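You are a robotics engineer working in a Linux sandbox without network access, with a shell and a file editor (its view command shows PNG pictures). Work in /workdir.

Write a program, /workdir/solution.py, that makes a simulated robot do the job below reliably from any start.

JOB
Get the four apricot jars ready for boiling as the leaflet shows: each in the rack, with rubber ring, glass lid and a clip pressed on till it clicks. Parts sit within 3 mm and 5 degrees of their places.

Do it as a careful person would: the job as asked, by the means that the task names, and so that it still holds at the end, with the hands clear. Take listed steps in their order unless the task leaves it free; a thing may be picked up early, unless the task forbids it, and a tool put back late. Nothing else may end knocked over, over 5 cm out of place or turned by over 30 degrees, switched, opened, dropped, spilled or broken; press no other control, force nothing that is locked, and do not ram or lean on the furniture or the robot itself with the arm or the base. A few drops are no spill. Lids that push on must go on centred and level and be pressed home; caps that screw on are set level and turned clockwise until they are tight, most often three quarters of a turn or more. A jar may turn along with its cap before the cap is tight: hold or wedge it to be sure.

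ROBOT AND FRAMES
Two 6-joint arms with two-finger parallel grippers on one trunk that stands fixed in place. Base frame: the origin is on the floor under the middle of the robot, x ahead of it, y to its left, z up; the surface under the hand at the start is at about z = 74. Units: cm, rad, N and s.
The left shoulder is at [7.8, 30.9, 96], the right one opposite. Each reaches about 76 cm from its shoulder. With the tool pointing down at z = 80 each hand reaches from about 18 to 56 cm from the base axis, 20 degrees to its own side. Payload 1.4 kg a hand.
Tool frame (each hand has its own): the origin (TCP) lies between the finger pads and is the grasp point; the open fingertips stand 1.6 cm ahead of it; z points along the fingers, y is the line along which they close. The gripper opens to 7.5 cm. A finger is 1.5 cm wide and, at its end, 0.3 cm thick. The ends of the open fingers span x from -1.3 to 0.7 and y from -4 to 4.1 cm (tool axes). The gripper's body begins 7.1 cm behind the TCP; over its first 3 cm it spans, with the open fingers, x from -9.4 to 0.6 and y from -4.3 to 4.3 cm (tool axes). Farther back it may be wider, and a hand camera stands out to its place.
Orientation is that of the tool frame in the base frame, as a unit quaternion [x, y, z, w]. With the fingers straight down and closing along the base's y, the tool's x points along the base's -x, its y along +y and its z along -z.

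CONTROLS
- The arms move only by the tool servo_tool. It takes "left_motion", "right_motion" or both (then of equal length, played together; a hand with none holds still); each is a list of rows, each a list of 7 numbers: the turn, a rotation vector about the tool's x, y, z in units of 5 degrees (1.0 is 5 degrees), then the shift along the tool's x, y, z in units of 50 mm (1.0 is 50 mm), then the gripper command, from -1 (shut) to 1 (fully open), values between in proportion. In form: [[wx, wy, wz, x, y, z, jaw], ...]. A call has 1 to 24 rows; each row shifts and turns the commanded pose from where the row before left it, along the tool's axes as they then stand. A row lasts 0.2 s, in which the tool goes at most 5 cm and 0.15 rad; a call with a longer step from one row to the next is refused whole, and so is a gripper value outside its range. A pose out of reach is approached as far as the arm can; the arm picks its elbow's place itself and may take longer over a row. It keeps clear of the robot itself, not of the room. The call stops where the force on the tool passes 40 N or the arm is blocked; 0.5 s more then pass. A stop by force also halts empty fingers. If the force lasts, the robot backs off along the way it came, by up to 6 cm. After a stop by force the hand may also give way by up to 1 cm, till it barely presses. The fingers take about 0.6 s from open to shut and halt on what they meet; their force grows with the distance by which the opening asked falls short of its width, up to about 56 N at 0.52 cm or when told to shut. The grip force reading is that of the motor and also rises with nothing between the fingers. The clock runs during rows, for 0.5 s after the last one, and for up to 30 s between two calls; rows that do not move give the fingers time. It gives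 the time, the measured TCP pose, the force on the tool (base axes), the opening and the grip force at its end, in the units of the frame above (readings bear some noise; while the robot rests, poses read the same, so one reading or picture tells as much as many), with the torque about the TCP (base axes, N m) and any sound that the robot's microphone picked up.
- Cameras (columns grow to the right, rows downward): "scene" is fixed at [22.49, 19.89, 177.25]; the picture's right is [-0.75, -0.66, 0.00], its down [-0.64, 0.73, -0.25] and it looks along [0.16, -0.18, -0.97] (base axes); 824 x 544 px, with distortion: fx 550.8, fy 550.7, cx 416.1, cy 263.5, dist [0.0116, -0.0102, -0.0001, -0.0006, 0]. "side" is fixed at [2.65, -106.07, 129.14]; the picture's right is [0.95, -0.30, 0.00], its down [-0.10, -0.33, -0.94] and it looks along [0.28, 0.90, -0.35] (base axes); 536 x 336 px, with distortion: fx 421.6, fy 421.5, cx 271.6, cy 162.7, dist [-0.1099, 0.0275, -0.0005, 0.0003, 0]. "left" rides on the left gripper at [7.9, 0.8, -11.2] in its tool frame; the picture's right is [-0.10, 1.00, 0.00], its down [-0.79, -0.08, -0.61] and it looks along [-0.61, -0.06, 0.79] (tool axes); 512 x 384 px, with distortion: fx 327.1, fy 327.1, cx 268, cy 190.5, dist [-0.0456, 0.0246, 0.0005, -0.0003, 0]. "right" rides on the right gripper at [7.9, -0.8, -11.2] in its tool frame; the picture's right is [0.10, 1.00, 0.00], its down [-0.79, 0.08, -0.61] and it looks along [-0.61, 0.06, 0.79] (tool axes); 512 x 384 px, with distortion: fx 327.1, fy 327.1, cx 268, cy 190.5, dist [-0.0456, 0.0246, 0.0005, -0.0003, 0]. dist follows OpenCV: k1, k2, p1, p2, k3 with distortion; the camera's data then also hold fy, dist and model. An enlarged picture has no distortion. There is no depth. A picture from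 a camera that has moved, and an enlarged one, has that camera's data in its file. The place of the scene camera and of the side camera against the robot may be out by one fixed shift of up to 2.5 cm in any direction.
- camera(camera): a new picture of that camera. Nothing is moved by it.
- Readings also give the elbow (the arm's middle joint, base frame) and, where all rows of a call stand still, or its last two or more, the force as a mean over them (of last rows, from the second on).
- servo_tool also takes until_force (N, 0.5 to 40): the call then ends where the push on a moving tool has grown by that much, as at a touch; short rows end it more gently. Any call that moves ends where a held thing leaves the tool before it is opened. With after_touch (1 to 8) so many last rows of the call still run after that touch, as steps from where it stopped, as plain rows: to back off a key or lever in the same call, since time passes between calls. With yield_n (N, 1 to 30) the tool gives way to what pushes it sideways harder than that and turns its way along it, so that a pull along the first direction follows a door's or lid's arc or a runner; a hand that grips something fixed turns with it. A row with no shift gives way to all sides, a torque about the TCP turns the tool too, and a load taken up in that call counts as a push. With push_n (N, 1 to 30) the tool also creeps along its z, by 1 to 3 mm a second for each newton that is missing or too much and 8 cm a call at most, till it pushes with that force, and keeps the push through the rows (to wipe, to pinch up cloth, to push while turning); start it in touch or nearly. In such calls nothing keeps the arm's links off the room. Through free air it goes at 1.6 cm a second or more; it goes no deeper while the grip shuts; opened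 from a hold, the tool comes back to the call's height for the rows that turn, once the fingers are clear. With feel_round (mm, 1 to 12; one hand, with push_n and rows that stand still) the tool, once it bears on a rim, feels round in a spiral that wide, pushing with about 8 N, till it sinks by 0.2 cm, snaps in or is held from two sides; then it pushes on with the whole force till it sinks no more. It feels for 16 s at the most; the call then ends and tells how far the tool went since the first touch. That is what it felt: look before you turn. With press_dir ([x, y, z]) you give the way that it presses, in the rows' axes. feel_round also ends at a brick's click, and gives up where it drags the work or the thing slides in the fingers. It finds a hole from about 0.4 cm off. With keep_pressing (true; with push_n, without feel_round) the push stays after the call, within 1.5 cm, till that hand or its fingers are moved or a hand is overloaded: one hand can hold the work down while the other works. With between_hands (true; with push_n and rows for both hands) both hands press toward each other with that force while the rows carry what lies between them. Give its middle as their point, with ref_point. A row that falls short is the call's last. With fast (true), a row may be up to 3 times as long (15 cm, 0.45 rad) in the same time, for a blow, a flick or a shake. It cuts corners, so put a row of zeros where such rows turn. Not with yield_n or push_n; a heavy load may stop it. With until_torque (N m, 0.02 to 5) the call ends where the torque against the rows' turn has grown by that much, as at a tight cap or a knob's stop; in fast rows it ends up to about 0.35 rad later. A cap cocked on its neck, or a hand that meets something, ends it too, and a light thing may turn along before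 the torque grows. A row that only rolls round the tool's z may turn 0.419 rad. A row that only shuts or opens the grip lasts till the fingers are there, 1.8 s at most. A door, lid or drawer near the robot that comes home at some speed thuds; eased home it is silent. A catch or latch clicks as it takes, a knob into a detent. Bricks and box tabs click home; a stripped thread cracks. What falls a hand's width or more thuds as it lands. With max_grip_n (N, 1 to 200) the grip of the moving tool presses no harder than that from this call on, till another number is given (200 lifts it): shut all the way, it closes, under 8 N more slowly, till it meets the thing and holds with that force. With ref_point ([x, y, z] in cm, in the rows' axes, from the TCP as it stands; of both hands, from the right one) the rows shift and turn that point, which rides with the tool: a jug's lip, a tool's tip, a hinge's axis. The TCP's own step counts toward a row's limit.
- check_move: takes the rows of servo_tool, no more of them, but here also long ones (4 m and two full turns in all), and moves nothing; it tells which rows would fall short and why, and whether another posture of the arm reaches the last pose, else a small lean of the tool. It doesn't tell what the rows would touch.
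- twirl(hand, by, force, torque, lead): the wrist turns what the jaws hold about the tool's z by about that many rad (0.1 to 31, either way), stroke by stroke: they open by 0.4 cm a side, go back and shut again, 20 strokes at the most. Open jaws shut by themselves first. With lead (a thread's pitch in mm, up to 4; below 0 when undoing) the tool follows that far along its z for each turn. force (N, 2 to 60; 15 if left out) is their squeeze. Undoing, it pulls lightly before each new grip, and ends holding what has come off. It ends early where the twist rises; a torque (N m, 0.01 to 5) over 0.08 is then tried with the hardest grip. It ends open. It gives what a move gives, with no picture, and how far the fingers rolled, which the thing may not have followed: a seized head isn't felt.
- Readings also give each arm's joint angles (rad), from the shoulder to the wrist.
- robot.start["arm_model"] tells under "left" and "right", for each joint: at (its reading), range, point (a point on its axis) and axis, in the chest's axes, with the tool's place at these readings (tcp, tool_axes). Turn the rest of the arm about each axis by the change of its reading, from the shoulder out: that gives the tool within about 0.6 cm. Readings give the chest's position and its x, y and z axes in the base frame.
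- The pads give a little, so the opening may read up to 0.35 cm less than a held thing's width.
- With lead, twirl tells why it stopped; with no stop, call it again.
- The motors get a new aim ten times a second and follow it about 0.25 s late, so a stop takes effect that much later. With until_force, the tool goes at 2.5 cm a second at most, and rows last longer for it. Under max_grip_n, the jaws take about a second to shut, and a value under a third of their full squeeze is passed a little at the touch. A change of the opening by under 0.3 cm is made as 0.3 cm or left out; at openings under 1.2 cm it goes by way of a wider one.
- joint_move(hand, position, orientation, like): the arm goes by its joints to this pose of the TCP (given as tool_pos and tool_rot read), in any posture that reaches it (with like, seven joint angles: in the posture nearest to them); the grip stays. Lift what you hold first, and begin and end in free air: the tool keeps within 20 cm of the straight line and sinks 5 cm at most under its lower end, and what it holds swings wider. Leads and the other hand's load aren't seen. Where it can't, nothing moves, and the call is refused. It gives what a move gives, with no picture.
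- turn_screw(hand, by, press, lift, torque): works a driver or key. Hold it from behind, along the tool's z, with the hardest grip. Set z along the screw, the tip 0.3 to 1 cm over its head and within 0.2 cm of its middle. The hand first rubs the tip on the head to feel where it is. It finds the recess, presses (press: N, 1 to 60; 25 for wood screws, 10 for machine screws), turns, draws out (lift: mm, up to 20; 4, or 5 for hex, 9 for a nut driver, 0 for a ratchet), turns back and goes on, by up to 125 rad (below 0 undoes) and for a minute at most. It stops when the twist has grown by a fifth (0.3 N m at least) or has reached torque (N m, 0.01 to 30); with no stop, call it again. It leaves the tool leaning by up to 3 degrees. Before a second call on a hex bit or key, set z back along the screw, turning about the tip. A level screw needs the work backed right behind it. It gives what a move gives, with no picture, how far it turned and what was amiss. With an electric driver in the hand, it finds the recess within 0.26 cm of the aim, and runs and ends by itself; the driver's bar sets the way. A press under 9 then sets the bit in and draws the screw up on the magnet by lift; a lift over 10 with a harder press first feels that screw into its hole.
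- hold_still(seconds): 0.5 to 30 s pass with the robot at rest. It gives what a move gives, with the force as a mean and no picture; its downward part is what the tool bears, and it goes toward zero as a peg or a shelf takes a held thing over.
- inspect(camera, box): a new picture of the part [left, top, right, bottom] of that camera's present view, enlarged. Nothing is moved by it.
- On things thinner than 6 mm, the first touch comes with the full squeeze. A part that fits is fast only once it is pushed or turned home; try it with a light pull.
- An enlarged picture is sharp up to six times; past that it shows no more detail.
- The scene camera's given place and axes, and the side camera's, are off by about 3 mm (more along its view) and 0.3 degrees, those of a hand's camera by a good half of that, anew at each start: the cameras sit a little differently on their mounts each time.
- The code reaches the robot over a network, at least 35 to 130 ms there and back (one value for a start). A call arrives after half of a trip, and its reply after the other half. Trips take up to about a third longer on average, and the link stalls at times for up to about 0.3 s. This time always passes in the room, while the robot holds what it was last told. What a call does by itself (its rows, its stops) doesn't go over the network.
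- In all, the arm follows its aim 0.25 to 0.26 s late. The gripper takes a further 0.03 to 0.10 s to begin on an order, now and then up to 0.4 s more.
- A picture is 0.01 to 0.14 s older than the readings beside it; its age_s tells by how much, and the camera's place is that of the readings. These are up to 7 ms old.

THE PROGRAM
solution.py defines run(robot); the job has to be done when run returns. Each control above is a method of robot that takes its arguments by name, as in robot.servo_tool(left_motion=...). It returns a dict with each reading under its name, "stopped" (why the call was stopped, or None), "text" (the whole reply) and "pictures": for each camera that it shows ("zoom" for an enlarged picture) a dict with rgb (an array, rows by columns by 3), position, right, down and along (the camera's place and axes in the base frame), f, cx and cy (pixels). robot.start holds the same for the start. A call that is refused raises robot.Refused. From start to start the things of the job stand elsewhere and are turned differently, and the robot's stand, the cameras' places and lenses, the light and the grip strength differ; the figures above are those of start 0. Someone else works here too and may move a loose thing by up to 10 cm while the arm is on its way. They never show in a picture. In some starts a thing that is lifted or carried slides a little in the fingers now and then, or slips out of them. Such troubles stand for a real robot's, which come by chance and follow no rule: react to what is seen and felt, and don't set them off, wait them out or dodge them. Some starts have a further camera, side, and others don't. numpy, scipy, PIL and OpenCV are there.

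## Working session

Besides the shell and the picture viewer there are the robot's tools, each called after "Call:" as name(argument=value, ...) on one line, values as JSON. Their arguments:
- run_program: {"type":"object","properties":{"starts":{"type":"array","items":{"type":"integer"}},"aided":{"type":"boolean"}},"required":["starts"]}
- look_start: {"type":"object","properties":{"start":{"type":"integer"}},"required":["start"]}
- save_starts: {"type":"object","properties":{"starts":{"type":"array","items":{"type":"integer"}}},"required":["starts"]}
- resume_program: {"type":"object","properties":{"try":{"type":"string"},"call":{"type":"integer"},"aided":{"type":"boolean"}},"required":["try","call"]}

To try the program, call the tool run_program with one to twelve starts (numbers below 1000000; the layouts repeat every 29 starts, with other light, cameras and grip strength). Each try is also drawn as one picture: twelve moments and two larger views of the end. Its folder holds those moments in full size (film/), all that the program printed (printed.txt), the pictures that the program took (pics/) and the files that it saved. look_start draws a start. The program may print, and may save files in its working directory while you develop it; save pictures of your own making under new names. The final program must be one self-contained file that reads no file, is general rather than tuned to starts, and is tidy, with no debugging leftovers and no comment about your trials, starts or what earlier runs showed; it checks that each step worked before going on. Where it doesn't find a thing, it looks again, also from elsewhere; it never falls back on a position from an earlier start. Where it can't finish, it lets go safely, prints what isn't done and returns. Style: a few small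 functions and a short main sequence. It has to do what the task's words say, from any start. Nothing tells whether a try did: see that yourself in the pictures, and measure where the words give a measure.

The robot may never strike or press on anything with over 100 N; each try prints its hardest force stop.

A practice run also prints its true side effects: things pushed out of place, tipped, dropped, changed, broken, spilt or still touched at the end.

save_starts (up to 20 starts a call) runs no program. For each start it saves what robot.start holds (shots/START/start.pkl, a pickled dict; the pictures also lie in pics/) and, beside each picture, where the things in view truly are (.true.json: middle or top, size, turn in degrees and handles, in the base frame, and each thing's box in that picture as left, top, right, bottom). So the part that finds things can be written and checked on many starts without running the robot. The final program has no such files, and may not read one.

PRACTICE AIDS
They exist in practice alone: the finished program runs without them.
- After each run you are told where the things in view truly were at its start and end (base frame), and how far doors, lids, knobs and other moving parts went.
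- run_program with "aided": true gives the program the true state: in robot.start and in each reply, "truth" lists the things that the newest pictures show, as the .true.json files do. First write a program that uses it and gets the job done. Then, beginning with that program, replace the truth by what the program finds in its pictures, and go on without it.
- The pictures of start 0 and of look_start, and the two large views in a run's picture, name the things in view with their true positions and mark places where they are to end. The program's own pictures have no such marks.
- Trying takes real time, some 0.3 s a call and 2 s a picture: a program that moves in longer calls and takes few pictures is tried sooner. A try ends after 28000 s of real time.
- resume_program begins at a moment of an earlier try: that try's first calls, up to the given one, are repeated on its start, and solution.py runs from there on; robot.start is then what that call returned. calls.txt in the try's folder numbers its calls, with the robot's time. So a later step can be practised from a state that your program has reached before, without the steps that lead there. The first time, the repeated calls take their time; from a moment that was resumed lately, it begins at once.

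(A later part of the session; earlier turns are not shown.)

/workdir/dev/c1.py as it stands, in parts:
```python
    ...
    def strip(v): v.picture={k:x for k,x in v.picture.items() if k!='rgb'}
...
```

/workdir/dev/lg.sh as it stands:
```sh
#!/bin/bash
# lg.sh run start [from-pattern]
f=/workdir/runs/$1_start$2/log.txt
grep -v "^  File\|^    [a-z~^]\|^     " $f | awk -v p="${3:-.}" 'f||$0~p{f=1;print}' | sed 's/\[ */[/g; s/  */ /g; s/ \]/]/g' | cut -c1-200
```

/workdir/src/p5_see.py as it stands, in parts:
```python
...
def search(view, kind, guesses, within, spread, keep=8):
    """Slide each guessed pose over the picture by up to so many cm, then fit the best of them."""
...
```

Call:
run_program(starts=[1,2,4,6,8,9,11,13], aided=true)

```text
start 1: the program ran to its end; ended at 1099 s after 765 calls; force stops 0; side effects: none; picture: runs/039_start1/film.png
truly, at the start (base frame, cm): boiling rack middle [48.2, 18.2, 76.4], turned -88.0 degrees; apricot jar middle [28.0, 39.1, 78.7], turned 109.0 degrees; rubber ring middle [33.8, 48.5, 75.9], turned -90.0 degrees; glass lid middle [31.2, 4.0, 75.1], turned 92.0 degrees; apricot jar middle [41.6, 38.7, 79.0], turned -90.0 degrees; rubber ring middle [41.6, 48.5, 75.9], turned -90.0 degrees; glass lid middle [41.5, -0.6, 75.4], turned -90.0 degrees; apricot jar middle [49.4, 38.7, 79.0], turned -90.0 degrees; rubber ring middle [49.4, 48.5, 75.9], turned -90.0 degrees; glass lid middle [49.3, -0.6, 75.4], turned -90.0 degrees; apricot jar middle [57.2, 38.7, 79.0], turned -90.0 degrees; rubber ring middle [57.2, 48.5, 75.9], turned -90.0 degrees; glass lid middle [58.6, -0.8, 75.4], turned -84.0 degrees; spring clip middle [38.7, -9.9, 75.6], turned -18.0 degrees; spring clip middle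 [40.9, -16.5, 75.3], turned 19.0 degrees; spring clip middle [63.0, -12.0, 75.3], turned 167.0 degrees
truly, at the end (base frame, cm): boiling rack middle [48.2, 18.2, 76.4], turned -88.0 degrees; apricot jar middle [43.1, 23.0, 79.1], turned -7.0 degrees; rubber ring middle [43.1, 22.9, 82.5], turned -106.0 degrees; glass lid middle [53.0, 23.6, 83.3], turned 135.0 degrees; apricot jar middle [53.0, 23.5, 79.1], turned -120.0 degrees; rubber ring middle [43.5, 13.1, 82.5], turned -131.0 degrees; glass lid middle [53.5, 13.5, 83.3], turned -65.0 degrees; apricot jar middle [43.5, 13.1, 79.1], turned -140.0 degrees; rubber ring middle [53.6, 13.5, 82.5], turned -122.0 degrees; glass lid middle [43.5, 13.2, 83.3], turned -147.0 degrees; apricot jar middle [53.5, 13.5, 79.1], turned -111.0 degrees; rubber ring middle [53.0, 23.4, 82.5], turned -100.0 degrees; glass lid middle [43.0, 23.0, 83.3], turned -98.0 degrees; spring clip middle [43.1, 23.0, 83.2], turned -88.0 degrees; spring clip middle [43.5, 13.1, 83.2], turned -88.0 degrees; spring clip middle [53.0, 23.5, 83.2], turned -88.0 degrees

start 2: the program ran to its end; ended at 1189 s after 847 calls; force stops 0; side effects: none; picture: runs/039_start2/film.png
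truly, at the start (base frame, cm): boiling rack middle [44.4, 8.3, 76.4], turned -89.0 degrees; apricot jar middle [28.4, 30.4, 79.0], turned -171.0 degrees; rubber ring middle [29.0, 38.3, 75.9], turned -90.0 degrees; glass lid middle [26.0, -14.1, 75.4], turned -160.0 degrees; apricot jar middle [36.8, 28.5, 79.0], turned -90.0 degrees; rubber ring middle [36.8, 38.3, 75.9], turned -90.0 degrees; glass lid middle [37.2, -11.6, 75.4], turned -88.0 degrees; apricot jar middle [44.6, 28.6, 79.0], turned -90.0 degrees; rubber ring middle [44.6, 38.4, 75.9], turned -90.0 degrees; glass lid middle [45.0, -11.3, 75.4], turned -88.0 degrees; apricot jar middle [58.7, 30.1, 78.6], turned 9.0 degrees; rubber ring middle [52.4, 38.4, 75.9], turned -90.0 degrees; glass lid middle [55.1, -12.7, 75.4], turned -170.0 degrees; spring clip middle [30.9, -27.8, 75.4], turned 69.0 degrees; spring clip middle [37.6, -21.9, 76.4], turned -88.0 degrees; spring clip middle [48.1, -27.5, 75.3], turned 164.0 degrees
truly, at the end (base frame, cm): boiling rack middle [44.4, 8.3, 76.4], turned -89.0 degrees; apricot jar middle [39.4, 3.4, 79.1], turned 104.0 degrees; rubber ring middle [39.3, 13.2, 82.5], turned 152.0 degrees; glass lid middle [49.5, 3.5, 83.3], turned -114.0 degrees; apricot jar middle [49.2, 13.4, 79.1], turned -114.0 degrees; rubber ring middle [49.2, 13.4, 82.5], turned -98.0 degrees; glass lid middle [49.2, 13.4, 83.3], turned -75.0 degrees; apricot jar middle [49.5, 3.5, 79.1], turned -116.0 degrees; rubber ring middle [39.5, 3.4, 82.5], turned -174.0 degrees; glass lid middle [39.4, 3.4, 83.3], turned -98.0 degrees; apricot jar middle [39.3, 13.2, 79.1], turned -9.0 degrees; rubber ring middle [49.5, 3.5, 82.5], turned -138.0 degrees; glass lid middle [39.4, 13.2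, 83.3], turned -146.0 degrees; spring clip middle [30.9, -26.2, 76.4], turned 81.0 degrees; spring clip middle [49.5, 3.5, 83.2], turned -89.0 degrees; spring clip middle [39.4, 3.4, 83.2], turned -90.0 degrees

start 4: the program ran to its end; ended at 946 s after 691 calls; force stops 0; side effects: none; picture: runs/039_start4/film.png
truly, at the start (base frame, cm): boiling rack middle [45.3, 19.2, 76.4], turned -10.0 degrees; apricot jar middle [28.8, 38.7, 79.0], turned -90.0 degrees; rubber ring middle [28.8, 48.5, 75.9], turned -90.0 degrees; glass lid middle [28.8, -0.5, 75.4], turned -90.0 degrees; apricot jar middle [36.6, 38.7, 79.0], turned -90.0 degrees; rubber ring middle [36.6, 48.5, 75.9], turned -90.0 degrees; glass lid middle [36.6, -0.5, 75.4], turned -90.0 degrees; apricot jar middle [44.4, 38.7, 79.0], turned -90.0 degrees; rubber ring middle [44.4, 48.5, 75.9], turned -90.0 degrees; glass lid middle [44.4, -0.5, 75.4], turned -90.0 degrees; apricot jar middle [60.7, 51.0, 78.2], turned 177.0 degrees; rubber ring middle [52.2, 48.5, 75.9], turned -90.0 degrees; glass lid middle [59.4, -0.7, 74.6], turned -19.0 degrees; spring clip middle [25.6, -9.6, 75.6], turned 52.0 degrees; spring clip middle [48.5, -10.8, 75.6], turned -58.0 degrees; spring clip middle [49.1, -18.4, 75.3], turned 35.0 degrees
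truly, at the end (base frame, cm): boiling rack middle [45.3, 19.2, 76.4], turned -10.0 degrees; apricot jar middle [39.5, 15.3, 79.1], turned 162.0 degrees; rubber ring middle [41.3, 25.1, 82.5], turned 180.0 degrees; glass lid middle [51.1, 23.3, 83.3], turned 0.0 degrees; apricot jar middle [49.3, 13.3, 79.1], turned -131.0 degrees; rubber ring middle [39.5, 15.2, 82.5], turned -134.0 degrees; glass lid middle [39.4, 15.3, 83.3], turned -81.0 degrees; apricot jar middle [51.1, 23.3, 79.1], turned -125.0 degrees; rubber ring middle [51.2, 23.3, 82.5], turned -116.0 degrees; glass lid middle [49.3, 13.3, 83.3], turned -76.0 degrees; apricot jar middle [41.3, 25.1, 79.1], turned 142.0 degrees; rubber ring middle [49.3, 13.3, 82.5], turned -137.0 degrees; glass lid middle [41.1, 25.2, 83.5], turned 11.0 degrees; spring clip middle [24.8, -11.5, 75.6], turned 54.0 degrees; spring clip middle [47.7, -12.0, 75.6], turned -56.0 degrees; spring clip middle [49.2, -18.6, 75.5], turned 34.0 degrees

start 6: the program ran to its end; ended at 1287 s after 880 calls; force stops 0; side effects: none; picture: runs/039_start6/film.png
truly, at the start (base frame, cm): boiling rack middle [45.5, 13.8, 76.4], turned -84.0 degrees; apricot jar middle [27.4, 35.7, 79.0], turned -94.0 degrees; rubber ring middle [28.1, 45.5, 75.9], turned -94.0 degrees; glass lid middle [26.9, -3.3, 75.4], turned 149.0 degrees; apricot jar middle [35.2, 35.2, 79.0], turned -94.0 degrees; rubber ring middle [35.9, 45.0, 75.9], turned -94.0 degrees; glass lid middle [36.6, -5.5, 75.4], turned -90.0 degrees; apricot jar middle [43.0, 34.6, 79.0], turned -94.0 degrees; rubber ring middle [43.6, 44.4, 75.9], turned -94.0 degrees; glass lid middle [46.1, -5.8, 75.4], turned 164.0 degrees; apricot jar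 middle [60.6, 45.5, 78.2], turned 91.0 degrees; rubber ring middle [51.4, 43.9, 75.9], turned -94.0 degrees; glass lid middle [61.2, -11.4, 74.6], turned -12.0 degrees; spring clip middle [26.3, -15.3, 75.6], turned 44.0 degrees; spring clip middle [37.2, -21.8, 75.5], turned -16.0 degrees; spring clip middle [36.3, -13.7, 75.6], turned -142.0 degrees
truly, at the end (base frame, cm): boiling rack middle [45.5, 13.8, 76.4], turned -84.0 degrees; apricot jar middle [41.1, 8.2, 79.1], turned -178.0 degrees; rubber ring middle [40.1, 18.2, 82.5], turned 164.0 degrees; glass lid middle [51.0, 9.5, 83.3], turned -165.0 degrees; apricot jar middle [51.0, 9.5, 79.1], turned -138.0 degrees; rubber ring middle [41.0, 8.2, 82.5], turned -135.0 degrees; glass lid middle [49.9, 19.4, 83.3], turned -69.0 degrees; apricot jar middle [49.9, 19.4, 79.1], turned -105.0 degrees; rubber ring middle [49.9, 19.4, 82.5], turned -126.0 degrees; glass lid middle [41.2, 8.2, 83.3], turned 174.0 degrees; apricot jar middle [40.1, 18.2, 79.1], turned 40.0 degrees; rubber ring middle [51.0, 9.5, 82.5], turned -121.0 degrees; glass lid middle [40.2, 18.3, 83.3], turned 16.0 degrees; spring clip middle [51.0, 9.5, 83.2], turned 96.0 degrees; spring clip middle [49.9, 19.4, 83.2], turned -84.0 degrees; spring clip middle [40.1, 18.2, 83.2], turned -84.0 degrees

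start 8: the program ran to its end; ended at 842 s after 605 calls; force stops 0; side effects: none; picture: runs/039_start8/film.png
truly, at the start (base frame, cm): boiling rack middle [51.8, 12.5, 76.4], turned -90.0 degrees; apricot jar middle [32.8, 34.9, 79.0], turned -94.0 degrees; rubber ring middle [33.5, 44.6, 75.9], turned -94.0 degrees; glass lid middle [30.8, -2.7, 75.3], turned -156.0 degrees; apricot jar middle [40.6, 34.3, 79.0], turned -94.0 degrees; rubber ring middle [41.3, 44.1, 75.9], turned -94.0 degrees; glass lid middle [40.4, -6.3, 75.4], turned -89.0 degrees; apricot jar middle [48.4, 33.8, 79.0], turned -94.0 degrees; rubber ring middle [49.1, 43.5, 75.9], turned -94.0 degrees; glass lid middle [48.2, -6.2, 75.4], turned -89.0 degrees; apricot jar middle [65.9, 40.2, 78.2], turned 178.0 degrees; rubber ring middle [56.9, 43.0, 75.9], turned -94.0 degrees; glass lid middle [66.6, -12.1, 74.6], turned 104.0 degrees; spring clip middle [36.8, -13.7, 75.6], turned 121.0 degrees; spring clip middle [40.8, -21.9, 75.5], turned -118.0 degrees; spring clip middle [44.4, -14.1, 75.6], turned 150.0 degrees
truly, at the end (base frame, cm): boiling rack middle [43.8, 17.3, 76.4], turned -85.0 degrees; apricot jar middle [49.3, 12.9, 79.1], turned -123.0 degrees; rubber ring middle [38.2, 22.0, 82.5], turned 93.0 degrees; glass lid middle [49.4, 13.0, 83.3], turned -139.0 degrees; apricot jar middle [38.2, 21.9, 79.1], turned 89.0 degrees; rubber ring middle [39.4, 11.7, 82.5], turned -128.0 degrees; glass lid middle [48.2, 22.9, 83.3], turned -53.0 degrees; apricot jar middle [48.3, 22.9, 79.1], turned -102.0 degrees; rubber ring middle [49.3, 12.9, 82.5], turned -149.0 degrees; glass lid middle [48.2, -6.2, 75.4], turned -90.0 degrees; apricot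 jar middle [39.4, 11.8, 79.1], turned 149.0 degrees; rubber ring middle [48.2, 22.9, 82.5], turned -111.0 degrees; glass lid middle [66.6, -12.1, 74.6], turned 104.0 degrees; spring clip middle [36.8, -13.6, 75.6], turned 120.0 degrees; spring clip middle [40.8, -21.9, 75.5], turned -118.0 degrees; spring clip middle [44.4, -14.1, 75.6], turned 150.0 degrees

start 9: the program ran to its end; ended at 808 s after 626 calls; force stops 0; side effects: none; picture: runs/039_start9/film.png
truly, at the start (base frame, cm): boiling rack middle [56.6, 10.4, 76.4], turned -87.0 degrees; apricot jar middle [38.8, 28.7, 79.0], turned -90.0 degrees; rubber ring middle [38.8, 38.5, 75.9], turned -90.0 degrees; glass lid middle [34.4, -7.6, 75.1], turned -92.0 degrees; apricot jar middle [46.6, 28.7, 79.0], turned -90.0 degrees; rubber ring middle [46.6, 38.5, 75.9], turned -90.0 degrees; glass lid middle [43.1, -8.1, 75.4], turned 114.0 degrees; apricot jar middle [54.4, 28.7, 79.0], turned -90.0 degrees; rubber ring middle [54.4, 38.5, 75.9], turned -90.0 degrees; glass lid middle [54.4, -10.5, 75.4], turned -90.0 degrees; apricot jar middle [71.3, 39.1, 78.2], turned -145.0 degrees; rubber ring middle [62.2, 38.5, 75.9], turned -90.0 degrees; glass lid middle [64.3, -9.2, 75.4], turned -33.0 degrees; spring clip middle [40.0, -16.9, 75.6], turned -10.0 degrees; spring clip middle [51.7, -26.7, 75.4], turned 150.0 degrees; spring clip middle [38.8, -30.8, 74.8], turned -61.0 degrees
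truly, at the end (base frame, cm): boiling rack middle [56.6, 10.4, 76.4], turned -87.0 degrees; apricot jar middle [61.7, 5.7, 79.1], turned -114.0 degrees; rubber ring middle [51.7, 5.1, 82.5], turned -104.0 degrees; glass lid middle [34.4, -7.6, 75.1], turned -92.0 degrees; apricot jar middle [51.7, 5.1, 79.1], turned -113.0 degrees; rubber ring middle [61.3, 15.7, 82.8], turned -97.0 degrees; glass lid middle [43.1, -8.1, 75.4], turned 114.0 degrees; apricot jar middle [61.3, 15.7, 79.1], turned -109.0 degrees; rubber ring middle [61.3, 15.7, 82.5], turned -108.0 degrees; glass lid middle [54.4, -10.5, 75.4], turned -90.0 degrees; apricot jar middle [51.3, 15.2, 79.1], turned -175.0 degrees; rubber ring middle [61.7, 5.7, 82.5], turned -137.0 degrees; glass lid middle [64.3, -9.2, 75.4], turned -33.0 degrees; spring clip middle [40.0, -16.9, 75.6], turned -10.0 degrees; spring clip middle [51.7, -26.7, 75.4], turned 150.0 degrees; spring clip middle [38.8, -30.8, 74.8], turned -61.0 degrees

start 11: the program ran to its end; ended at 295 s after 236 calls; force stops 0; side effects: none; picture: runs/039_start11/film.png
truly, at the start (base frame, cm): boiling rack middle [51.2, 9.5, 76.4], turned -96.0 degrees; apricot jar middle [32.4, 29.8, 79.0], turned -167.0 degrees; rubber ring middle [33.4, 38.5, 75.9], turned -90.0 degrees; glass lid middle [29.9, -7.2, 75.1], turned 102.0 degrees; apricot jar middle [41.3, 28.7, 79.0], turned -90.0 degrees; rubber ring middle [41.2, 38.5, 75.9], turned -90.0 degrees; glass lid middle [41.6, -10.5, 75.4], turned -90.0 degrees; apricot jar middle [49.1, 28.8, 79.0], turned -90.0 degrees; rubber ring middle [49.0, 38.6, 75.9], turned -90.0 degrees; glass lid middle [49.4, -10.5, 75.4], turned -90.0 degrees; apricot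 jar middle [65.3, 34.5, 78.2], turned -174.0 degrees; rubber ring middle [56.8, 38.7, 75.9], turned -90.0 degrees; glass lid middle [63.4, -10.2, 75.0], turned -64.0 degrees; spring clip middle [33.6, -30.9, 74.8], turned 79.0 degrees; spring clip middle [38.5, -19.3, 75.6], turned 140.0 degrees; spring clip middle [63.2, -21.2, 75.4], turned 117.0 degrees
truly, at the end (base frame, cm): boiling rack middle [51.2, 9.5, 76.4], turned -96.0 degrees; apricot jar middle [56.7, 14.1, 79.1], turned 177.0 degrees; rubber ring middle [33.4, 38.5, 75.9], turned -90.0 degrees; glass lid middle [29.9, -7.2, 75.1], turned 102.0 degrees; apricot jar middle [55.6, 4.1, 79.1], turned -113.0 degrees; rubber ring middle [41.2, 38.6, 75.9], turned -90.0 degrees; glass lid middle [41.6, -10.5, 75.4], turned -90.0 degrees; apricot jar middle [45.8, 5.1, 79.1], turned -125.0 degrees; rubber ring middle [49.0, 38.6, 75.9], turned -90.0 degrees; glass lid middle [49.4, -10.5, 75.4], turned -90.0 degrees; apricot jar middle [73.6, 37.3, 78.2], turned -176.0 degrees; rubber ring middle [56.8, 38.7, 75.9], turned -90.0 degrees; glass lid middle [63.4, -10.2, 75.0], turned -64.0 degrees; spring clip middle [33.6, -30.9, 74.8], turned 79.0 degrees; spring clip middle [38.5, -19.3, 75.6], turned 140.0 degrees; spring clip middle [63.2, -21.2, 75.4], turned 117.0 degrees

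start 13: the program ran to its end; ended at 884 s after 637 calls; force stops 0; side effects: none; picture: runs/039_start13/film.png
truly, at the start (base frame, cm): boiling rack middle [50.5, 4.8, 76.4], turned 91.0 degrees; apricot jar middle [31.4, 23.7, 79.0], turned 105.0 degrees; rubber ring middle [33.8, 33.5, 75.9], turned -90.0 degrees; glass lid middle [33.8, -15.5, 75.4], turned -90.0 degrees; apricot jar middle [41.6, 23.7, 79.0], turned -90.0 degrees; rubber ring middle [41.6, 33.5, 75.9], turned -90.0 degrees; glass lid middle [41.6, -15.5, 75.4], turned -90.0 degrees; apricot jar middle [49.4, 23.7, 79.0], turned -90.0 degrees; rubber ring middle [49.4, 33.5, 75.9], turned -90.0 degrees; glass lid middle [49.4, -15.5, 75.4], turned -90.0 degrees; apricot jar middle [63.5, 24.1, 78.6], turned -107.0 degrees; rubber ring middle [57.2, 33.5, 75.9], turned -90.0 degrees; glass lid middle [62.8, -17.5, 75.1], turned 114.0 degrees; spring clip middle [28.1, -26.7, 75.6], turned -83.0 degrees; spring clip middle [33.8, -36.0, 74.8], turned -28.0 degrees; spring clip middle [43.9, -30.7, 75.6], turned -19.0 degrees
truly, at the end (base frame, cm): boiling rack middle [50.5, 4.8, 76.4], turned 91.0 degrees; apricot jar middle [55.5, 10.0, 79.1], turned 105.0 degrees; rubber ring middle [55.5, 10.0, 82.5], turned -107.0 degrees; glass lid middle [33.8, -15.5, 75.4], turned -90.0 degrees; apricot jar middle [45.5, -0.4, 79.1], turned -118.0 degrees; rubber ring middle [45.5, -0.4, 82.5], turned -135.0 degrees; glass lid middle [41.6, -15.5, 75.4], turned -90.0 degrees; apricot jar middle [55.6, 0.1, 79.1], turned -93.0 degrees; rubber ring middle [55.6, 0.1, 82.5], turned -114.0 degrees; glass lid middle [49.4, -15.5, 75.4], turned -90.0 degrees; apricot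 jar middle [45.5, 9.8, 79.1], turned -144.0 degrees; rubber ring middle [55.8, -0.1, 83.2], turned -142.0 degrees; glass lid middle [62.8, -17.5, 75.1], turned 114.0 degrees; spring clip middle [28.1, -26.7, 75.6], turned -83.0 degrees; spring clip middle [33.8, -36.0, 74.8], turned -28.0 degrees; spring clip middle [43.9, -30.7, 75.6], turned -19.0 degrees
```

```bash
cd /workdir; for s in 1 2 4 6 8 9 11 13; do echo "== $s"; dev/lg.sh 039 $s | grep -E "TROUBLE|END|STOP|Error|TRAVEL" | cut -c1-150; done
```

```text
== 1
 519 TROUBLE/PRINT a clip is not where it was seen
 765 TROUBLE/PRINT all four jars are ready
 765 END t 1099 cpu 58 wall 1999
== 2
 218 TROUBLE/PRINT a ring does not sit right
 320 TROUBLE/PRINT the fingers missed a ring
 359 TROUBLE/PRINT the left hand met something on its way down
 446 TROUBLE/PRINT the left hand met something on its way down
 639 STOP stopped in row 3 (right hand): the arm was blocked; the commanded pose is now the measured one
 640 TROUBLE/PRINT a clip did not snap on
 828 TROUBLE/PRINT the fingers missed a clip
 847 TROUBLE/PRINT the fingers missed a clip
 847 END t 1189 cpu 85 wall 2175
 847 END t 1189 cpu 85 wall 2175
== 4
 28 TRAVEL the left hand has no clear way goal [17.69 10.79 95.] [-1.39 -0.26 2.17 1.23 -0.58 -1.72] at [25.52 38.81 94.45] [0.82 -0.29 2.22 1.2 0.6 1
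 332 TROUBLE/PRINT a ring does not sit right
 371 TROUBLE/PRINT the fingers missed a lid
 503 TROUBLE/PRINT a lid does not sit right
 553 TROUBLE/PRINT no lid can be taken
 599 TROUBLE/PRINT no lid can be taken
 646 TROUBLE/PRINT no lid can be taken
 691 TROUBLE/PRINT no lid can be taken
 691 END t 946 cpu 109 wall 1596
 691 END t 946 cpu 109 wall 1596
== 6
 428 TROUBLE/PRINT a lid does not sit right
 536 TROUBLE/PRINT a clip did not snap on
 567 TROUBLE/PRINT the fingers missed a clip
 880 TROUBLE/PRINT all four jars are ready
 880 END t 1287 cpu 72 wall 2443
== 8
 130 TROUBLE/PRINT a jar is not where it was seen
 205 TROUBLE/PRINT the left hand met something on its way down
 381 TROUBLE/PRINT a ring does not sit right
 438 TROUBLE/PRINT the fingers missed a ring
 497 TROUBLE/PRINT a ring does not sit right
 589 TROUBLE/PRINT a lid is not where it was seen
 605 TROUBLE/PRINT a lid is not where it was seen
 605 END t 842 cpu 84 wall 1425
 605 END t 842 cpu 84 wall 1425
== 9
 50 TRAVEL the right hand cannot reach [55.7 -11.8 88.] goal [55.68 -11.77 88.] None at [26.55 2.44 94.81] [1.01 0.34 1.54 1. 0.22 0.74]
 108 STOP stopped in row 5 (left hand): the held thing left the tool; the commanded pose is now the measured one
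 108 TRAVEL the left hand was held up on its way goal [60.14 15.53 87.27] [-0.26 0.91 0.95 0.72 -0. -0.05] at [45.86 28.44 95.94] [-0.04 0.16 1.75 0.6
 108 TROUBLE/PRINT the left hand was held up on its way
 291 TROUBLE/PRINT a ring does not sit right
 352 TROUBLE/PRINT the left hand met something on its way down
 419 TROUBLE/PRINT a ring does not sit right
 530 TROUBLE/PRINT no ring can be taken
 578 TROUBLE/PRINT no ring can be taken
 626 TROUBLE/PRINT no ring can be taken
 626 END t 808 cpu 123 wall 1387
 626 END t 808 cpu 123 wall 1387
== 11
 142 TROUBLE/PRINT a jar is not where it was seen
 161 TROUBLE/PRINT no jar can be taken
 176 TROUBLE/PRINT no jar can be taken
 191 TROUBLE/PRINT no jar can be taken
 206 TROUBLE/PRINT no jar can be taken
 221 TROUBLE/PRINT no jar can be taken
 236 TROUBLE/PRINT no jar can be taken
 236 END t 241 cpu 61 wall 520
 236 END t 241 cpu 61 wall 520
== 13
 192 TROUBLE/PRINT a jar does not sit right
 267 TROUBLE/PRINT a ring does not sit right
 445 TROUBLE/PRINT no ring can be taken
 493 TROUBLE/PRINT no ring can be taken
 541 TROUBLE/PRINT no ring can be taken
 589 TROUBLE/PRINT no ring can be taken
 637 TROUBLE/PRINT no ring can be taken
 637 END t 884 cpu 142 wall 1443
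 637 END t 884 cpu 142 wall 1443
```

```bash
cd /workdir && dev/lg.sh 039 2 | awk '$1>=185 && $1<=470' | cut -c1-170
```

```text
 185 lowered miss [-0.03 0.02 0.04] [-0.2 -0. 0.1] F [-2.4, -0.9, 0.6]
 192 see open_gap ring s0.61 d [0.05 -0.39 0.03] r2 tilt 0.7 err [0.11 0.21 0.17] T 0 
 199 lowered miss [-0.05 0.02 -0.21] [2.1 -0.4 -0.2] F [0.6, 0.3, 0.0]
 200 hold left 0.51 miss [-0.16 -0.07 -0.24]
 203 load ring #0 s0.54 (0.54) w0.51 d [-0.36 -0.08 0.03] r [-1. -0. -0.] tilt 5.5 err [0.16 -0.06 -0.03] T 5
 204 see true_seat jar s0.71 d [0.11 -0.26 -0.03] r2 tilt 1.0 err [0.22 -0.15 -0.03] T 0 
 204 seat d [0.01 -0.15 -0.03]
 215 lowered miss [-0.07 0.06 -0.13] [-0.3 0. 0.1] F [-0.5, 0.2, 0.6]
 218 see install ring s0.61 d [0.11 0.08 0.59] r8 tilt 7.9 err [0.08 -0.12 0.11] T 8 
 218 TROUBLE/PRINT a ring does not sit right
 224 rack [43.84 9.21 74.9] 90.7 [-0.57 0.91 0.]
 236 SURVEY [('jar', 0, 0), ('ring', 4, 0), ('lid', 4, 0), ('clip', 4, 0)]
 236 PLAN ring 0 left [49. 4.3 82.5] tilt 8 yaw -10 lean 19 r9.6 to [48.9 4.3 82.6] yaw -10 lean 20 t 340 cpu 31
 240 see approach ring s0.61 d [0.03 0.09 0.48] r1 tilt 8.1 err [0.14 0.04 -0.01] T 8 
 245 lowered miss [-0.04 0.06 0.34] [0.3 -0.1 0.] F [-2.8, 2.2, 0.1]
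 252 see open_gap ring s0.57 d [-0.16 0.01 -0.44] r8 tilt 0.6 err [0.09 -0.05 0.06] T 0 
 252 PLAN ring 2 left [36.4 39.1 75.9] tilt 1 yaw 12 lean 20 r9.7 to [48.8 14.3 82.6] yaw -21 lean 20 t 371 cpu 32
 255 see approach ring s0.67 d [-0.03 0.16 0.02] r4 tilt 0.5 err [0.01 0.14 0.04] T 0 
 264 lowered miss [0.01 0. 0.13] [-0.6 -0.5 -0.1] F [-0.3, 0.1, -0.7]
 271 see open_gap ring s0.54 d [0.07 0.63 0.06] r4 tilt 0.7 err [0.07 0.17 0.1] T 0 
 276 lowered miss [-0.04 -0.05 -0.09] [0.4 0.1 -0.1] F [-1.0, -0.1, 1.9]
 277 hold left 0.54 miss [-0.11 0.04 -0.05]
 280 load ring #0 s0.52 (0.52) w0.54 d [-0.29 0.06 0.13] r [1. -0. -0.] tilt 5.3 err [0.16 -0. -0.07] T 5
 281 see true_seat jar s0.54 d [0.32 -0.02 -0.1] r2 tilt 0.9 err [0.3 0.04 -0.1] T 0 
 281 seat d [0.18 -0.02 -0.1]
 285 lowered miss [-0.01 -0.04 -0.17] [1.8 0.1 0.1] F [-3.9, 0.9, 1.5]
 288 see install ring s0.56 d [-0.05 0.03 0.16] r1 tilt 0.4 err [0.18 0.17 0.11] T 0 
 288 DONE ring true off [0. -0.1 3.4] tilt 0 yaw 
 288 PLAN ring 1 left [44.2 39.1 75.9] tilt 0 yaw 12 lean 20 r9.8 to [38.9 4.2 82.6] yaw -33 lean 20 t 419 cpu 35
 291 see approach ring s0.66 d [0.07 0.51 0.04] r0 tilt 0.6 err [0.1 0.15 0.08] T 0 
 302 lowered miss [0.03 -0.08 -0.12] [2.3 0.6 -0.1] F [0.6, -0.2, -1.3]
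 309 see open_gap ring s0.51 d [-0.11 0.51 0.04] r1 tilt 0.6 err [0.09 0.16 0.13] T 0 
 318 lowered miss [-0.2 -0.07 -0.42] [-0.4 0.1 -0.1] F [-0.3, 0.7, 0.1]
 320 TROUBLE/PRINT the fingers missed a ring
 325 rack [43.84 9.21 74.9] 90.7 [-0.57 0.91 0.]
 335 SURVEY [('jar', 0, 0), ('ring', 2, 0), ('lid', 4, 0), ('clip', 4, 0)]
 335 PLAN ring 1 left [42.5 40.1 76.5] tilt 22 yaw -258 lean 16 r9.8 to [38.9 4.2 82.6] yaw -31 lean 20 t 464 cpu 42
 338 see approach ring s0.48 d [0.03 0.44 -0.49] r2 tilt 21.1 err [-0.09 0.22 -0.01] T 22 
 345 lowered miss [0.03 -0.05 -0.32] [0.9 0.7 0.] F [0.9, -0.4, 0.0]
 352 see open_gap ring s0.44 d [0.45 -0.03 0.07] r4 tilt 21.2 err [-0.04 0.29 0.06] T 22 
 359 TROUBLE/PRINT the left hand met something on its way down
 364 rack [43.84 9.21 74.9] 90.7 [-0.57 0.91 0.]
 374 SURVEY [('jar', 0, 0), ('ring', 2, 0), ('lid', 4, 0), ('clip', 4, 0)]
 374 PLAN ring 1 left [42.9 40.1 76.5] tilt 22 yaw 8 lean 38 r9.7 to [38.9 4.2 82.6] yaw -98 lean 20 t 508 cpu 49
 377 see approach ring s0.75 d [0.16 0.42 -0.47] r1 tilt 21.5 err [0.01 0.28 0.08] T 22 
 387 lowered miss [-0.06 0. 0.02] [-1. -0. 0.] F [-0.3, 0.3, 0.0]
 394 see open_gap ring s0.68 d [0.39 0.18 0.03] r2 tilt 21.2 err [0.1 0.16 0.1] T 21 
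 403 lowered miss [-0.01 -0.02 -0.14] [-0.4 -0.1 0.1] F [-0.4, 0.1, -0.4]
 404 hold left 0.5 miss [-0.04 0.16 -0.21]
 407 load ring #0 s0.60 (0.60) w0.51 d [-0.25 0.05 0.13] r [2. 0. 0.] tilt 4.6 err [0.06 -0.16 -0.11] T 4
 408 see true_seat jar s0.42 d [0.09 -0.18 0.02] r2 tilt 1.4 err [0.15 -0.11 0.02] T 0 
 408 seat d [-0.11 -0.12 0.02]
 417 lowered miss [-0.09 0.11 -0.13] [1.9 -1.9 -0.1] F [0.1, 0.5, -0.1]
 420 see install ring s0.55 d [0.12 -0.03 0.03] r3 tilt 0.4 err [0.07 -0.11 0.1] T 0 
 420 DONE ring true off [0.1 0. 3.4] tilt 0 yaw 
 420 PLAN ring 3 left [28.4 39.5 76.] tilt 0 yaw 78 lean 20 r9.7 to [38.8 14.2 82.6] yaw -15 lean 20 t 574 cpu 50
 424 see approach ring s0.58 d [0.63 -1. -0.01] r2 tilt 0.8 err [-0.08 0.31 0.05] T 0 
 432 lowered miss [0.02 -0.03 -0.05] [-0.9 0. -0.] F [0.0, 0.7, -0.4]
 439 see open_gap ring s0.51 d [0.39 -0.13 0.04] r2 tilt 0.5 err [0.01 0.18 0.09] T 0 
 446 TROUBLE/PRINT the left hand met something on its way down
 451 rack [43.84 9.21 74.9] 90.7 [-0.57 0.91 0.]
 460 SURVEY [('jar', 0, 0), ('ring', 1, 0), ('lid', 4, 0), ('clip', 4, 0)]
 460 PLAN ring 3 left [29.5 38.1 75.9] tilt 1 yaw 90 lean 15 r9.7 to [38.8 14.2 82.6] yaw -17 lean 14 t 615 cpu 57
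 463 see approach ring s0.51 d [-0.13 0.34 0.06] r1 tilt 0.8 err [-0.1 0.26 0.06] T 0 
```

```bash
cd /workdir && cat > tmp/rs.py <<'E'
import re,glob,sys
import numpy as np
def vec(s): return np.array([float(x) for x in s.split()])
for f in sorted(glob.glob('runs/%s_start*/log.txt'%sys.argv[1])):
    L=[re.sub(r'\s+',' ',l).replace('[ ','[').replace(' ]',']').strip() for l in open(f)]
    cur=None
    for l in L+['0 PLAN']:
        if ' PLAN' in l:
            if cur: print(f[5:16],cur)
            cur=None
            m=re.match(r'(\d+) PLAN ring \d (\w)\w+ \[.*?\] tilt (\d+) yaw (-?\d+) lean (\d+).*yaw (-?\d+) lean (\d+)',l)
            if m: cur='%s t%s y%s l%s>y%s l%s'%(m[1],m[3],m[4],m[5],m[6],m[7])
        elif cur:
            if 'see open_gap' in l: cur+=' |og'+(re.search(r'err (\[.*?\])',l) or ['','?'])[1]
            if 'lowered' in l and '|og' in cur: cur+=' lw'+re.search(r'miss (\[.*?\])',l)[1]
            if 'hold' in l: cur+=' w'+l.split()[3]
            if ' load ring' in l: cur+=' |ld'+(re.search(r'err (\[.*?\])',l) or ['','?'])[1]+re.search(r'tilt (\S+)',l)[1]
            if 'true_seat' in l: cur+=' st'+(re.search(r'err (\[.*?\])',l) or ['','?'])[1]+re.search(r'tilt (\S+)',l)[1]
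            if 'DONE' in l: cur+=' OK'
            if 'TROUBLE' in l: cur+=' !!'+l.split('PRINT')[1][-22:]
E
dev/py tmp/rs.py 039 | sed 's/0\././g'
```

```text
039_start1/ 182 t0 y12 l20>y-21 l20 |og[.06 .28 .11] lw[-.07 -.01 -.27] w.4 |ld[-.07 .07 -.06]3.3 st[.06 .02 .].6 lw[-.05 .04 -.13] OK
039_start1/ 217 t1 y12 l20>y-16 l20 |og[-.08 .19 .08] lw[.09 .04 -.18] w.53 |ld[-.08 .11 -.05]5.0 st[.05 .07 -.14].6 lw[-.06 .02 -.23] OK
039_start1/ 257 t1 y12 l21>y-25 l20 |og[.07 .24 .06] lw[.04 .06 -.08] w.49 |ld[-.08 -.03 -.16]5.7 st[.02 -.07 -.12].5 lw[-.05 .05 -.18] OK
039_start1/ 298 t2 y12 l19>y-6 l20 |og[.02 .35 .06] lw[.02 .02 -.04] w.53 |ld[-.04 .06 -.18]6.0 st[.06 .07 -.22].8 lw[.01 .05 -.2] OK
039_start13 215 t0 y-12 l31>y-27 l32 |og[.01 .25 -.15] lw[.06 .19 -.18] w.54 |ld[.16 -.01 -.08]4.5 st[.3 -.11 -.12].8 lw[.09 -.12 -.1] !!ing does not sit right
039_start13 294 t0 y12 l31>y-47 l32 |og[-.15 .31 -.15] lw[-.03 .01 -.15] w.51 |ld[.11 .01 -.16]3.5 st[.25 -.15 -.11].9 lw[-.09 .11 -.18] OK
039_start13 334 t1 y0 l21>y-17 l20 |og[-.18 .28 -.07] lw[.02 .09 -.14] w.54 |ld[.01 .06 -.2]3.5 st[.19 .09 -.28].9 lw[.13 -.03 -.18] OK
039_start13 376 t0 y0 l14>y-32 l14 |og[-.16 .18 -.18] lw[.16 -.02 -.4] w.54 |ld[.03 -.08 -.13]3.9 st[.12 -.2 -.1]1.2 lw[-. -.03 .26] OK !! no ring can be taken !! no ring can be taken !! no ring can be taken !! no ring can be taken !! no ring can be taken
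039_start2/ 177 t0 y12 l20>y-35 l20 |og[.11 .21 .17] lw[-.05 .02 -.21] w.51 |ld[.16 -.06 -.03]5.5 st[.22 -.15 -.03]1.0 lw[-.07 .06 -.13] !!ing does not sit right
039_start2/ 236 t8 y-10 l19>y-10 l20 |og[.09 -.05 .06]
039_start2/ 252 t1 y12 l20>y-21 l20 |og[.07 .17 .1] lw[-.04 -.05 -.09] w.54 |ld[.16 -. -.07]5.3 st[.3 .04 -.1].9 lw[-.01 -.04 -.17] OK
039_start2/ 288 t0 y12 l20>y-33 l20 |og[.09 .16 .13] lw[-.2 -.07 -.42] !! fingers missed a ring
039_start2/ 335 t22 y-258 l16>y-31 l20 |og[-.04 .29 .06] !!ething on its way down
039_start2/ 374 t22 y8 l38>y-98 l20 |og[.1 .16 .1] lw[-.01 -.02 -.14] w.5 |ld[.06 -.16 -.11]4.6 st[.15 -.11 .02]1.4 lw[-.09 .11 -.13] OK
039_start2/ 420 t0 y78 l20>y-15 l20 |og[.01 .18 .09] !!ething on its way down
039_start2/ 460 t1 y90 l15>y-17 l14 |og[.06 .22 .12] lw[-.06 .04 -.04] w.54 |ld[.05 -.08 -.1]6.7 st[.19 .02 -.15].8 lw[.03 .03 -.18] OK
039_start4/ 175 t0 y12 l20>y-30 l20 |og[.14 .21 .27] lw[-.01 . -.24] w.51 |ld[.16 .07 -.06]6.8 st[.32 -.01 -.05].7 lw[-.03 .03 -.22] OK
039_start4/ 213 t1 y12 l20>y-9 l20 |og[.17 .25 .22] lw[.02 .05 -.1] w.51 |ld[.19 .06 -.03]9.2 st[.25 .14 -.03].7 lw[.03 -. -.29] OK
039_start4/ 249 t0 y12 l20>y-32 l20 |og[.1 .24 .18] lw[.05 .08 -.02] w.51 |ld[.21 .02 -.09]1.4 st[.21 .03 -.1].5 lw[-.05 .09 -.52] OK
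039_start4/ 292 t1 y78 l21>y-9 l20 |og[.04 .37 .24] lw[-.05 .1 -.18] w.5 |ld[.12 .04 -.11]9.8 st[.14 -.06 -.08].9 lw[.13 .14 -.18] !!ing does not sit right
039_start4/ 347 t16 y-12 l35>y-9 l20 |og[.13 .13 -.03]
039_start6/ 179 t0 y8 l20>y-18 l20 |og[-.17 .34 .03] lw[.03 -.09 -.17] w.51 |ld[.19 -.05 -.02]5.0 st[.19 .05 .04].6 lw[.02 -. -.25] OK
039_start6/ 221 t0 y8 l20>y-20 l20 |og[-.17 .25 .01] lw[-.02 .08 -.12] w.51 |ld[.16 .09 -.06]4.8 st[.25 .01 -.07].4 lw[-.01 .06 -.07] OK
039_start6/ 261 t0 y8 l20>y-34 l20 |og[-.2 .2 -.05] lw[-.03 .06 -.11] w.52 |ld[.2 -.04 -.05]4.4 st[.23 -.07 -.05].3 lw[.04 -.02 -.19] OK
039_start6/ 305 t1 y74 l20>y-25 l20 |og[-.39 .19 .03] lw[-.1 .05 -.09] w.51 |ld[-.01 .03 -.09]6.4 st[.16 .02 -.14].4 lw[-.02 -.02 -.15] OK
039_start8/ 260 t0 y8 l26>y-32 l26 |og[-.27 .44 -.14] lw[.03 .04 -.04] w.54 |ld[.17 .03 -.15]4.8 st[.24 -.07 -.16].7 lw[-. -.03 -.3] OK
039_start8/ 300 t0 y8 l20>y-0 l20 |og[-.09 .49 -.13] lw[-.03 -.02 -.14] w.54 |ld[-.02 .24 -.27]4.9 st[.14 .34 -.25].7 lw[.01 .01 -.04] OK
039_start8/ 339 t11 y8 l20>y-37 l20
039_start8/ 342 t17 y6 l30>y-34 l14
039_start8/ 345 t0 y8 l14>y-47 l14 |og[-.29 .48 -.16] lw[-. .06 -.02] w.54 |ld[.17 .01 -.13]6.4 st[.32 .02 -.07].9 lw[.02 .06 -.16] !!ing does not sit right
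039_start8/ 396 t9 y13 l18>y-29 l20 |og[.19 .18 -.1]
039_start8/ 414 t21 y-12 l28>y-5 l9 |og[-.3 .18 -.18] lw[-.35 -.19 -.53] !! fingers missed a ring
039_start8/ 452 t24 y-261 l23>y-30 l20 |og[-.74 .49 -.27] lw[-.23 -.12 -.36] w.49 |ld[-. -.12 -.12]7.1 st[.03 -.22 -.09].5 lw[.02 .14 -.04] !!ing does not sit right
039_start8/ 512 t11 y-106 l3>y-27 l9 |og[-.18 -.46 -.16]
039_start9/ 210 t0 y12 l31>y-30 l32 |og[.03 .16 -.14] lw[.03 .06 -.29] w.52 |ld[.09 -.11 -.09]4.3 st[.26 -.22 -.09].9 lw[-.12 . -1.64] OK
039_start9/ 257 t0 y12 l26>y-15 l26 |og[.05 .25 -.19] lw[-.04 -.04 -.3] w.52 |ld[.14 -.11 -.23]4.9 st[.27 -.11 -.3].6 lw[-.54 .12 -1.24] !!ing does not sit right
039_start9/ 317 t0 y12 l26>y-19 l26 |og[.08 .23 -.23] lw[.07 -.07 -.15] w.52 |ld[.09 -.14 -.24]4.6 st[.6 -.32 -.57]2.3 !!ething on its way down |ld[.23 -.11 .1]5.6
039_start9/ 383 t1 y-12 l25>y-9 l26 |og[.07 .05 -.16] lw[.06 .01 -.41] w.44 |ld[.06 -.04 -.11].3 st[.18 .04 -.12]1.0 lw[.05 -.03 -.09] !!ing does not sit right
039_start9/ 444 t7 y0 l25>y-27 l32 |og[-.05 .08 -.11]
039_start9/ 459 t0 y-0 l20>y-61 l20 |og[.05 .37 -.12] lw[.06 -.03 .04] w.56 |ld[-.01 .05 -.15]6.8 st[.09 -. -.17].6 lw[-.16 .1 -.38] OK !! no ring can be taken !! no ring can be taken !! no ring can be taken
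```

```bash
cd /workdir && dev/lg.sh 039 13 | awk '$1>=170 && $1<=295 || $1>=376 && $1<=470' | cut -c1-170
```

```text
 170 hold left 5.64 miss [-0.15 0.01 0.03]
 173 load jar #0 s0.31 (0.31) w5.59 d [-0.08 -0.03 -0.18] r [-2. 1. -2.] tilt 1.6 err [0.17 -0.07 -0.18] T 0
 174 seat d [-0.02 0.07 -0.09]
 176 load jar #0 s0.30 (0.30) w5.59 d [0.01 -0.01 -0.06] r [-1. -1. -1.] tilt 1.7 err [0.09 -0.23 -0.08] T 2
 188 lowered miss [-0.14 0.24 -0.33] [1.1 0. 0.2] F [-0.8, -1.8, -4.1]
 192 see install jar s0.22 d [0.3 -0.15 0.01] r8 tilt 1.5 err [0.11 -0.1 -0.08] T 0 NONE
 192 TROUBLE/PRINT a jar does not sit right
 198 rack [51. 5.55 74.9] 91.0 [0.51 0.76 0.]
 211 SURVEY [('jar', 1, 0), ('ring', 4, 0), ('lid', 4, 0), ('clip', 4, 0)]
 211 PLAN jar 3 left [46.3 10.4 79.5] tilt 4 yaw -30 lean 24 r9.7 to [45.9 10.5 74.9] yaw -29 lean 20 t 302 cpu 29
 215 see approach jar s0.42 d [-0.43 0.28 -0.11] r4 tilt 0.6 err [0.09 -0.02 -0.16] T 0 
 215 PLAN ring 0 left [50. 34.2 75.9] tilt 0 yaw -12 lean 31 r9.5 to [56.1 0.6 82.6] yaw -27 lean 32 t 319 cpu 30
 218 see approach ring s0.63 d [-0.22 0.2 -0.25] r4 tilt 0.8 err [-0.15 0.19 -0.22] T 0 
 230 lowered miss [-0.09 0.44 -0.01] [-3.2 -1.3 0.2] F [-0.6, 1.2, -0.2]
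 237 see open_gap ring s0.59 d [-0.14 -0.73 0.06] r3 tilt 1.1 err [0.01 0.25 -0.15] T 0 
 248 lowered miss [0.06 0.19 -0.18] [-6.2 -1.6 0.1] F [-0.5, 0.6, -0.9]
 249 hold left 0.54 miss [-0.05 0.16 -0.22]
 252 load ring #0 s0.55 (0.55) w0.54 d [-0.3 -0.07 -0.1] r [-4. 1. -0.] tilt 4.5 err [0.16 -0.01 -0.08] T 4
 253 see true_seat jar s0.55 d [0.27 -0.03 -0.12] r1 tilt 0.8 err [0.3 -0.11 -0.12] T 0 
 253 seat d [0.17 0.03 -0.12]
 264 lowered miss [0.09 -0.12 -0.1] [-0.4 -0.7 -0.2] F [-2.1, 1.2, -1.1]
 267 see install ring s0.59 d [-0.06 -0.01 0.59] r8 tilt 8.4 err [0.1 -0.19 0.03] T 9 
 267 TROUBLE/PRINT a ring does not sit right
 273 rack [51. 5.55 74.9] 91.0 [0.51 0.76 0.]
 274 id ring False s0.52 [55.97 0.79 83.15] tilt 9 err [-0.14 -0.07 0.15] 9
 286 id ring False s0.15 [74.36 21.22 75.77] tilt 24
 287 id ring False s0.09 [80.72 17.27 75.8] tilt 22
 288 id ring False s0.14 [74.62 21.09 75.78] tilt 21
 289 id ring False s0.06 [23.54 52.2 75.77] tilt 23
 290 id ring False s0.04 [19.48 51.81 75.8] tilt 9
 291 id ring False s0.06 [19.26 47.22 75.78] tilt 13
 292 id ring False s0.06 [23.54 52.18 75.77] tilt 23
 293 id ring False s0.06 [32.23 21.89 76.6] tilt 14
 294 id ring False s0.05 [23.49 41.45 75.8] tilt 23
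 294 SURVEY [('jar', 0, 0), ('ring', 3, 1), ('lid', 4, 0), ('clip', 4, 0)]
 294 PLAN ring 0 left [57.6 33.6 75.9] tilt 0 yaw 12 lean 31 r9.7 to [56.1 0.6 82.6] yaw -47 lean 32 t 393 cpu 42
 376 see install ring s0.62 d [0.13 0.01 0.21] r1 tilt 0.4 err [0.05 0.08 -0.02] T 0 
 376 DONE ring true off [0. 0. 3.4] tilt 0 yaw 
 376 PLAN ring 1 left [42. 33.7 75.9] tilt 0 yaw 0 lean 14 r9.8 to [46.1 0.5 82.6] yaw -32 lean 14 t 512 cpu 46
 379 see approach ring s0.61 d [-0.07 0.08 -0.19] r3 tilt 0.9 err [-0.18 0.24 -0.16] T 0 
 382 lowered miss [0.01 -0.05 0.13] [0.1 -0.5 0.1] F [-1.4, -1.0, 1.3]
 389 see open_gap ring s0.49 d [0.02 0.44 -0.02] r3 tilt 0.5 err [-0.16 0.18 -0.18] T 0 
 398 lowered miss [0.16 -0.02 -0.4] [-1.6 0.7 0.2] F [0.4, -0.8, 0.1]
 399 hold left 0.54 miss [0.23 0.05 -0.39]
 402 load ring #0 s0.56 (0.56) w0.54 d [0.07 0.06 -0.01] r [-1. -0. -2.] tilt 3.9 err [0.03 -0.08 -0.13] T 3
 403 see true_seat jar s0.37 d [0.18 -0.28 -0.1] r2 tilt 1.2 err [0.12 -0.2 -0.1] T 0 
 403 seat d [0.09 -0.13 -0.1]
 413 lowered miss [-0. -0.03 0.26] [-0.5 0.2 -0.1] F [-0.1, 0.2, 0.7]
 416 see install ring s0.53 d [-0.05 0.01 0.11] r1 tilt 0.5 err [0.13 -0.02 0.06] T 0 
 416 DONE ring true off [0. 0. 3.4] tilt 0 yaw 
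 419 id ring False s-0.00 [14.57 -47.25 75.8] tilt 13
 420 id ring False s-0.00 [14.57 -47.25 75.8] tilt 13
 423 id ring False s-0.00 [27. -13.9 75.15] tilt 0
 424 id ring False s-0.00 [27.01 -13.9 75.15] tilt 0
 428 id ring False s0.12 [26.62 -15.42 75.8] tilt 12
 429 id ring False s0.09 [19.03 -15.83 75.96] tilt 20
 434 id ring False s-0.00 [14.97 -50.77 75.8] tilt 13
 435 id ring False s-0.00 [14.96 -50.77 75.8] tilt 13
 438 id ring False s-0.00 [17.41 -51.2 75.8] tilt 13
 439 id ring False s-0.00 [17.41 -51.2 75.8] tilt 13
 443 id ring False s0.09 [18.13 -40.88 75.77] tilt 12
 444 id ring False s0.09 [22.83 -40.33 75.15] tilt 1
 445 TROUBLE/PRINT no ring can be taken
 447 rack [51.01 5.56 74.9] 91.1 [0.51 0.76 0.]
 456 id ring False s0.16 [74.22 20.67 75.82] tilt 16
 457 id ring False s0.09 [80.72 17.27 75.79] tilt 23
 458 id ring False s0.17 [74.25 21.2 75.85] tilt 23
 459 id ring False s0.05 [24.34 47.29 75.8] tilt 9
 460 id ring False s0.06 [23.55 52.18 75.78] tilt 23
 461 id ring False s0.05 [19.24 47.14 75.78] tilt 13
 462 id ring False s0.06 [32.27 22.21 76.6] tilt 11
 463 id ring False s0.03 [24.56 41.43 75.78] tilt 13
 464 id ring False s0.11 [77.29 -42.38 75.83] tilt 17
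 464 SURVEY [('jar', 0, 0), ('ring', 0, 1), ('lid', 4, 0), ('clip', 4, 0)]
 467 id ring False s0.24 [63.55 -7.41 75.91] tilt 8
 468 id ring False s0.24 [63.63 -7.55 75.84] tilt 8
```

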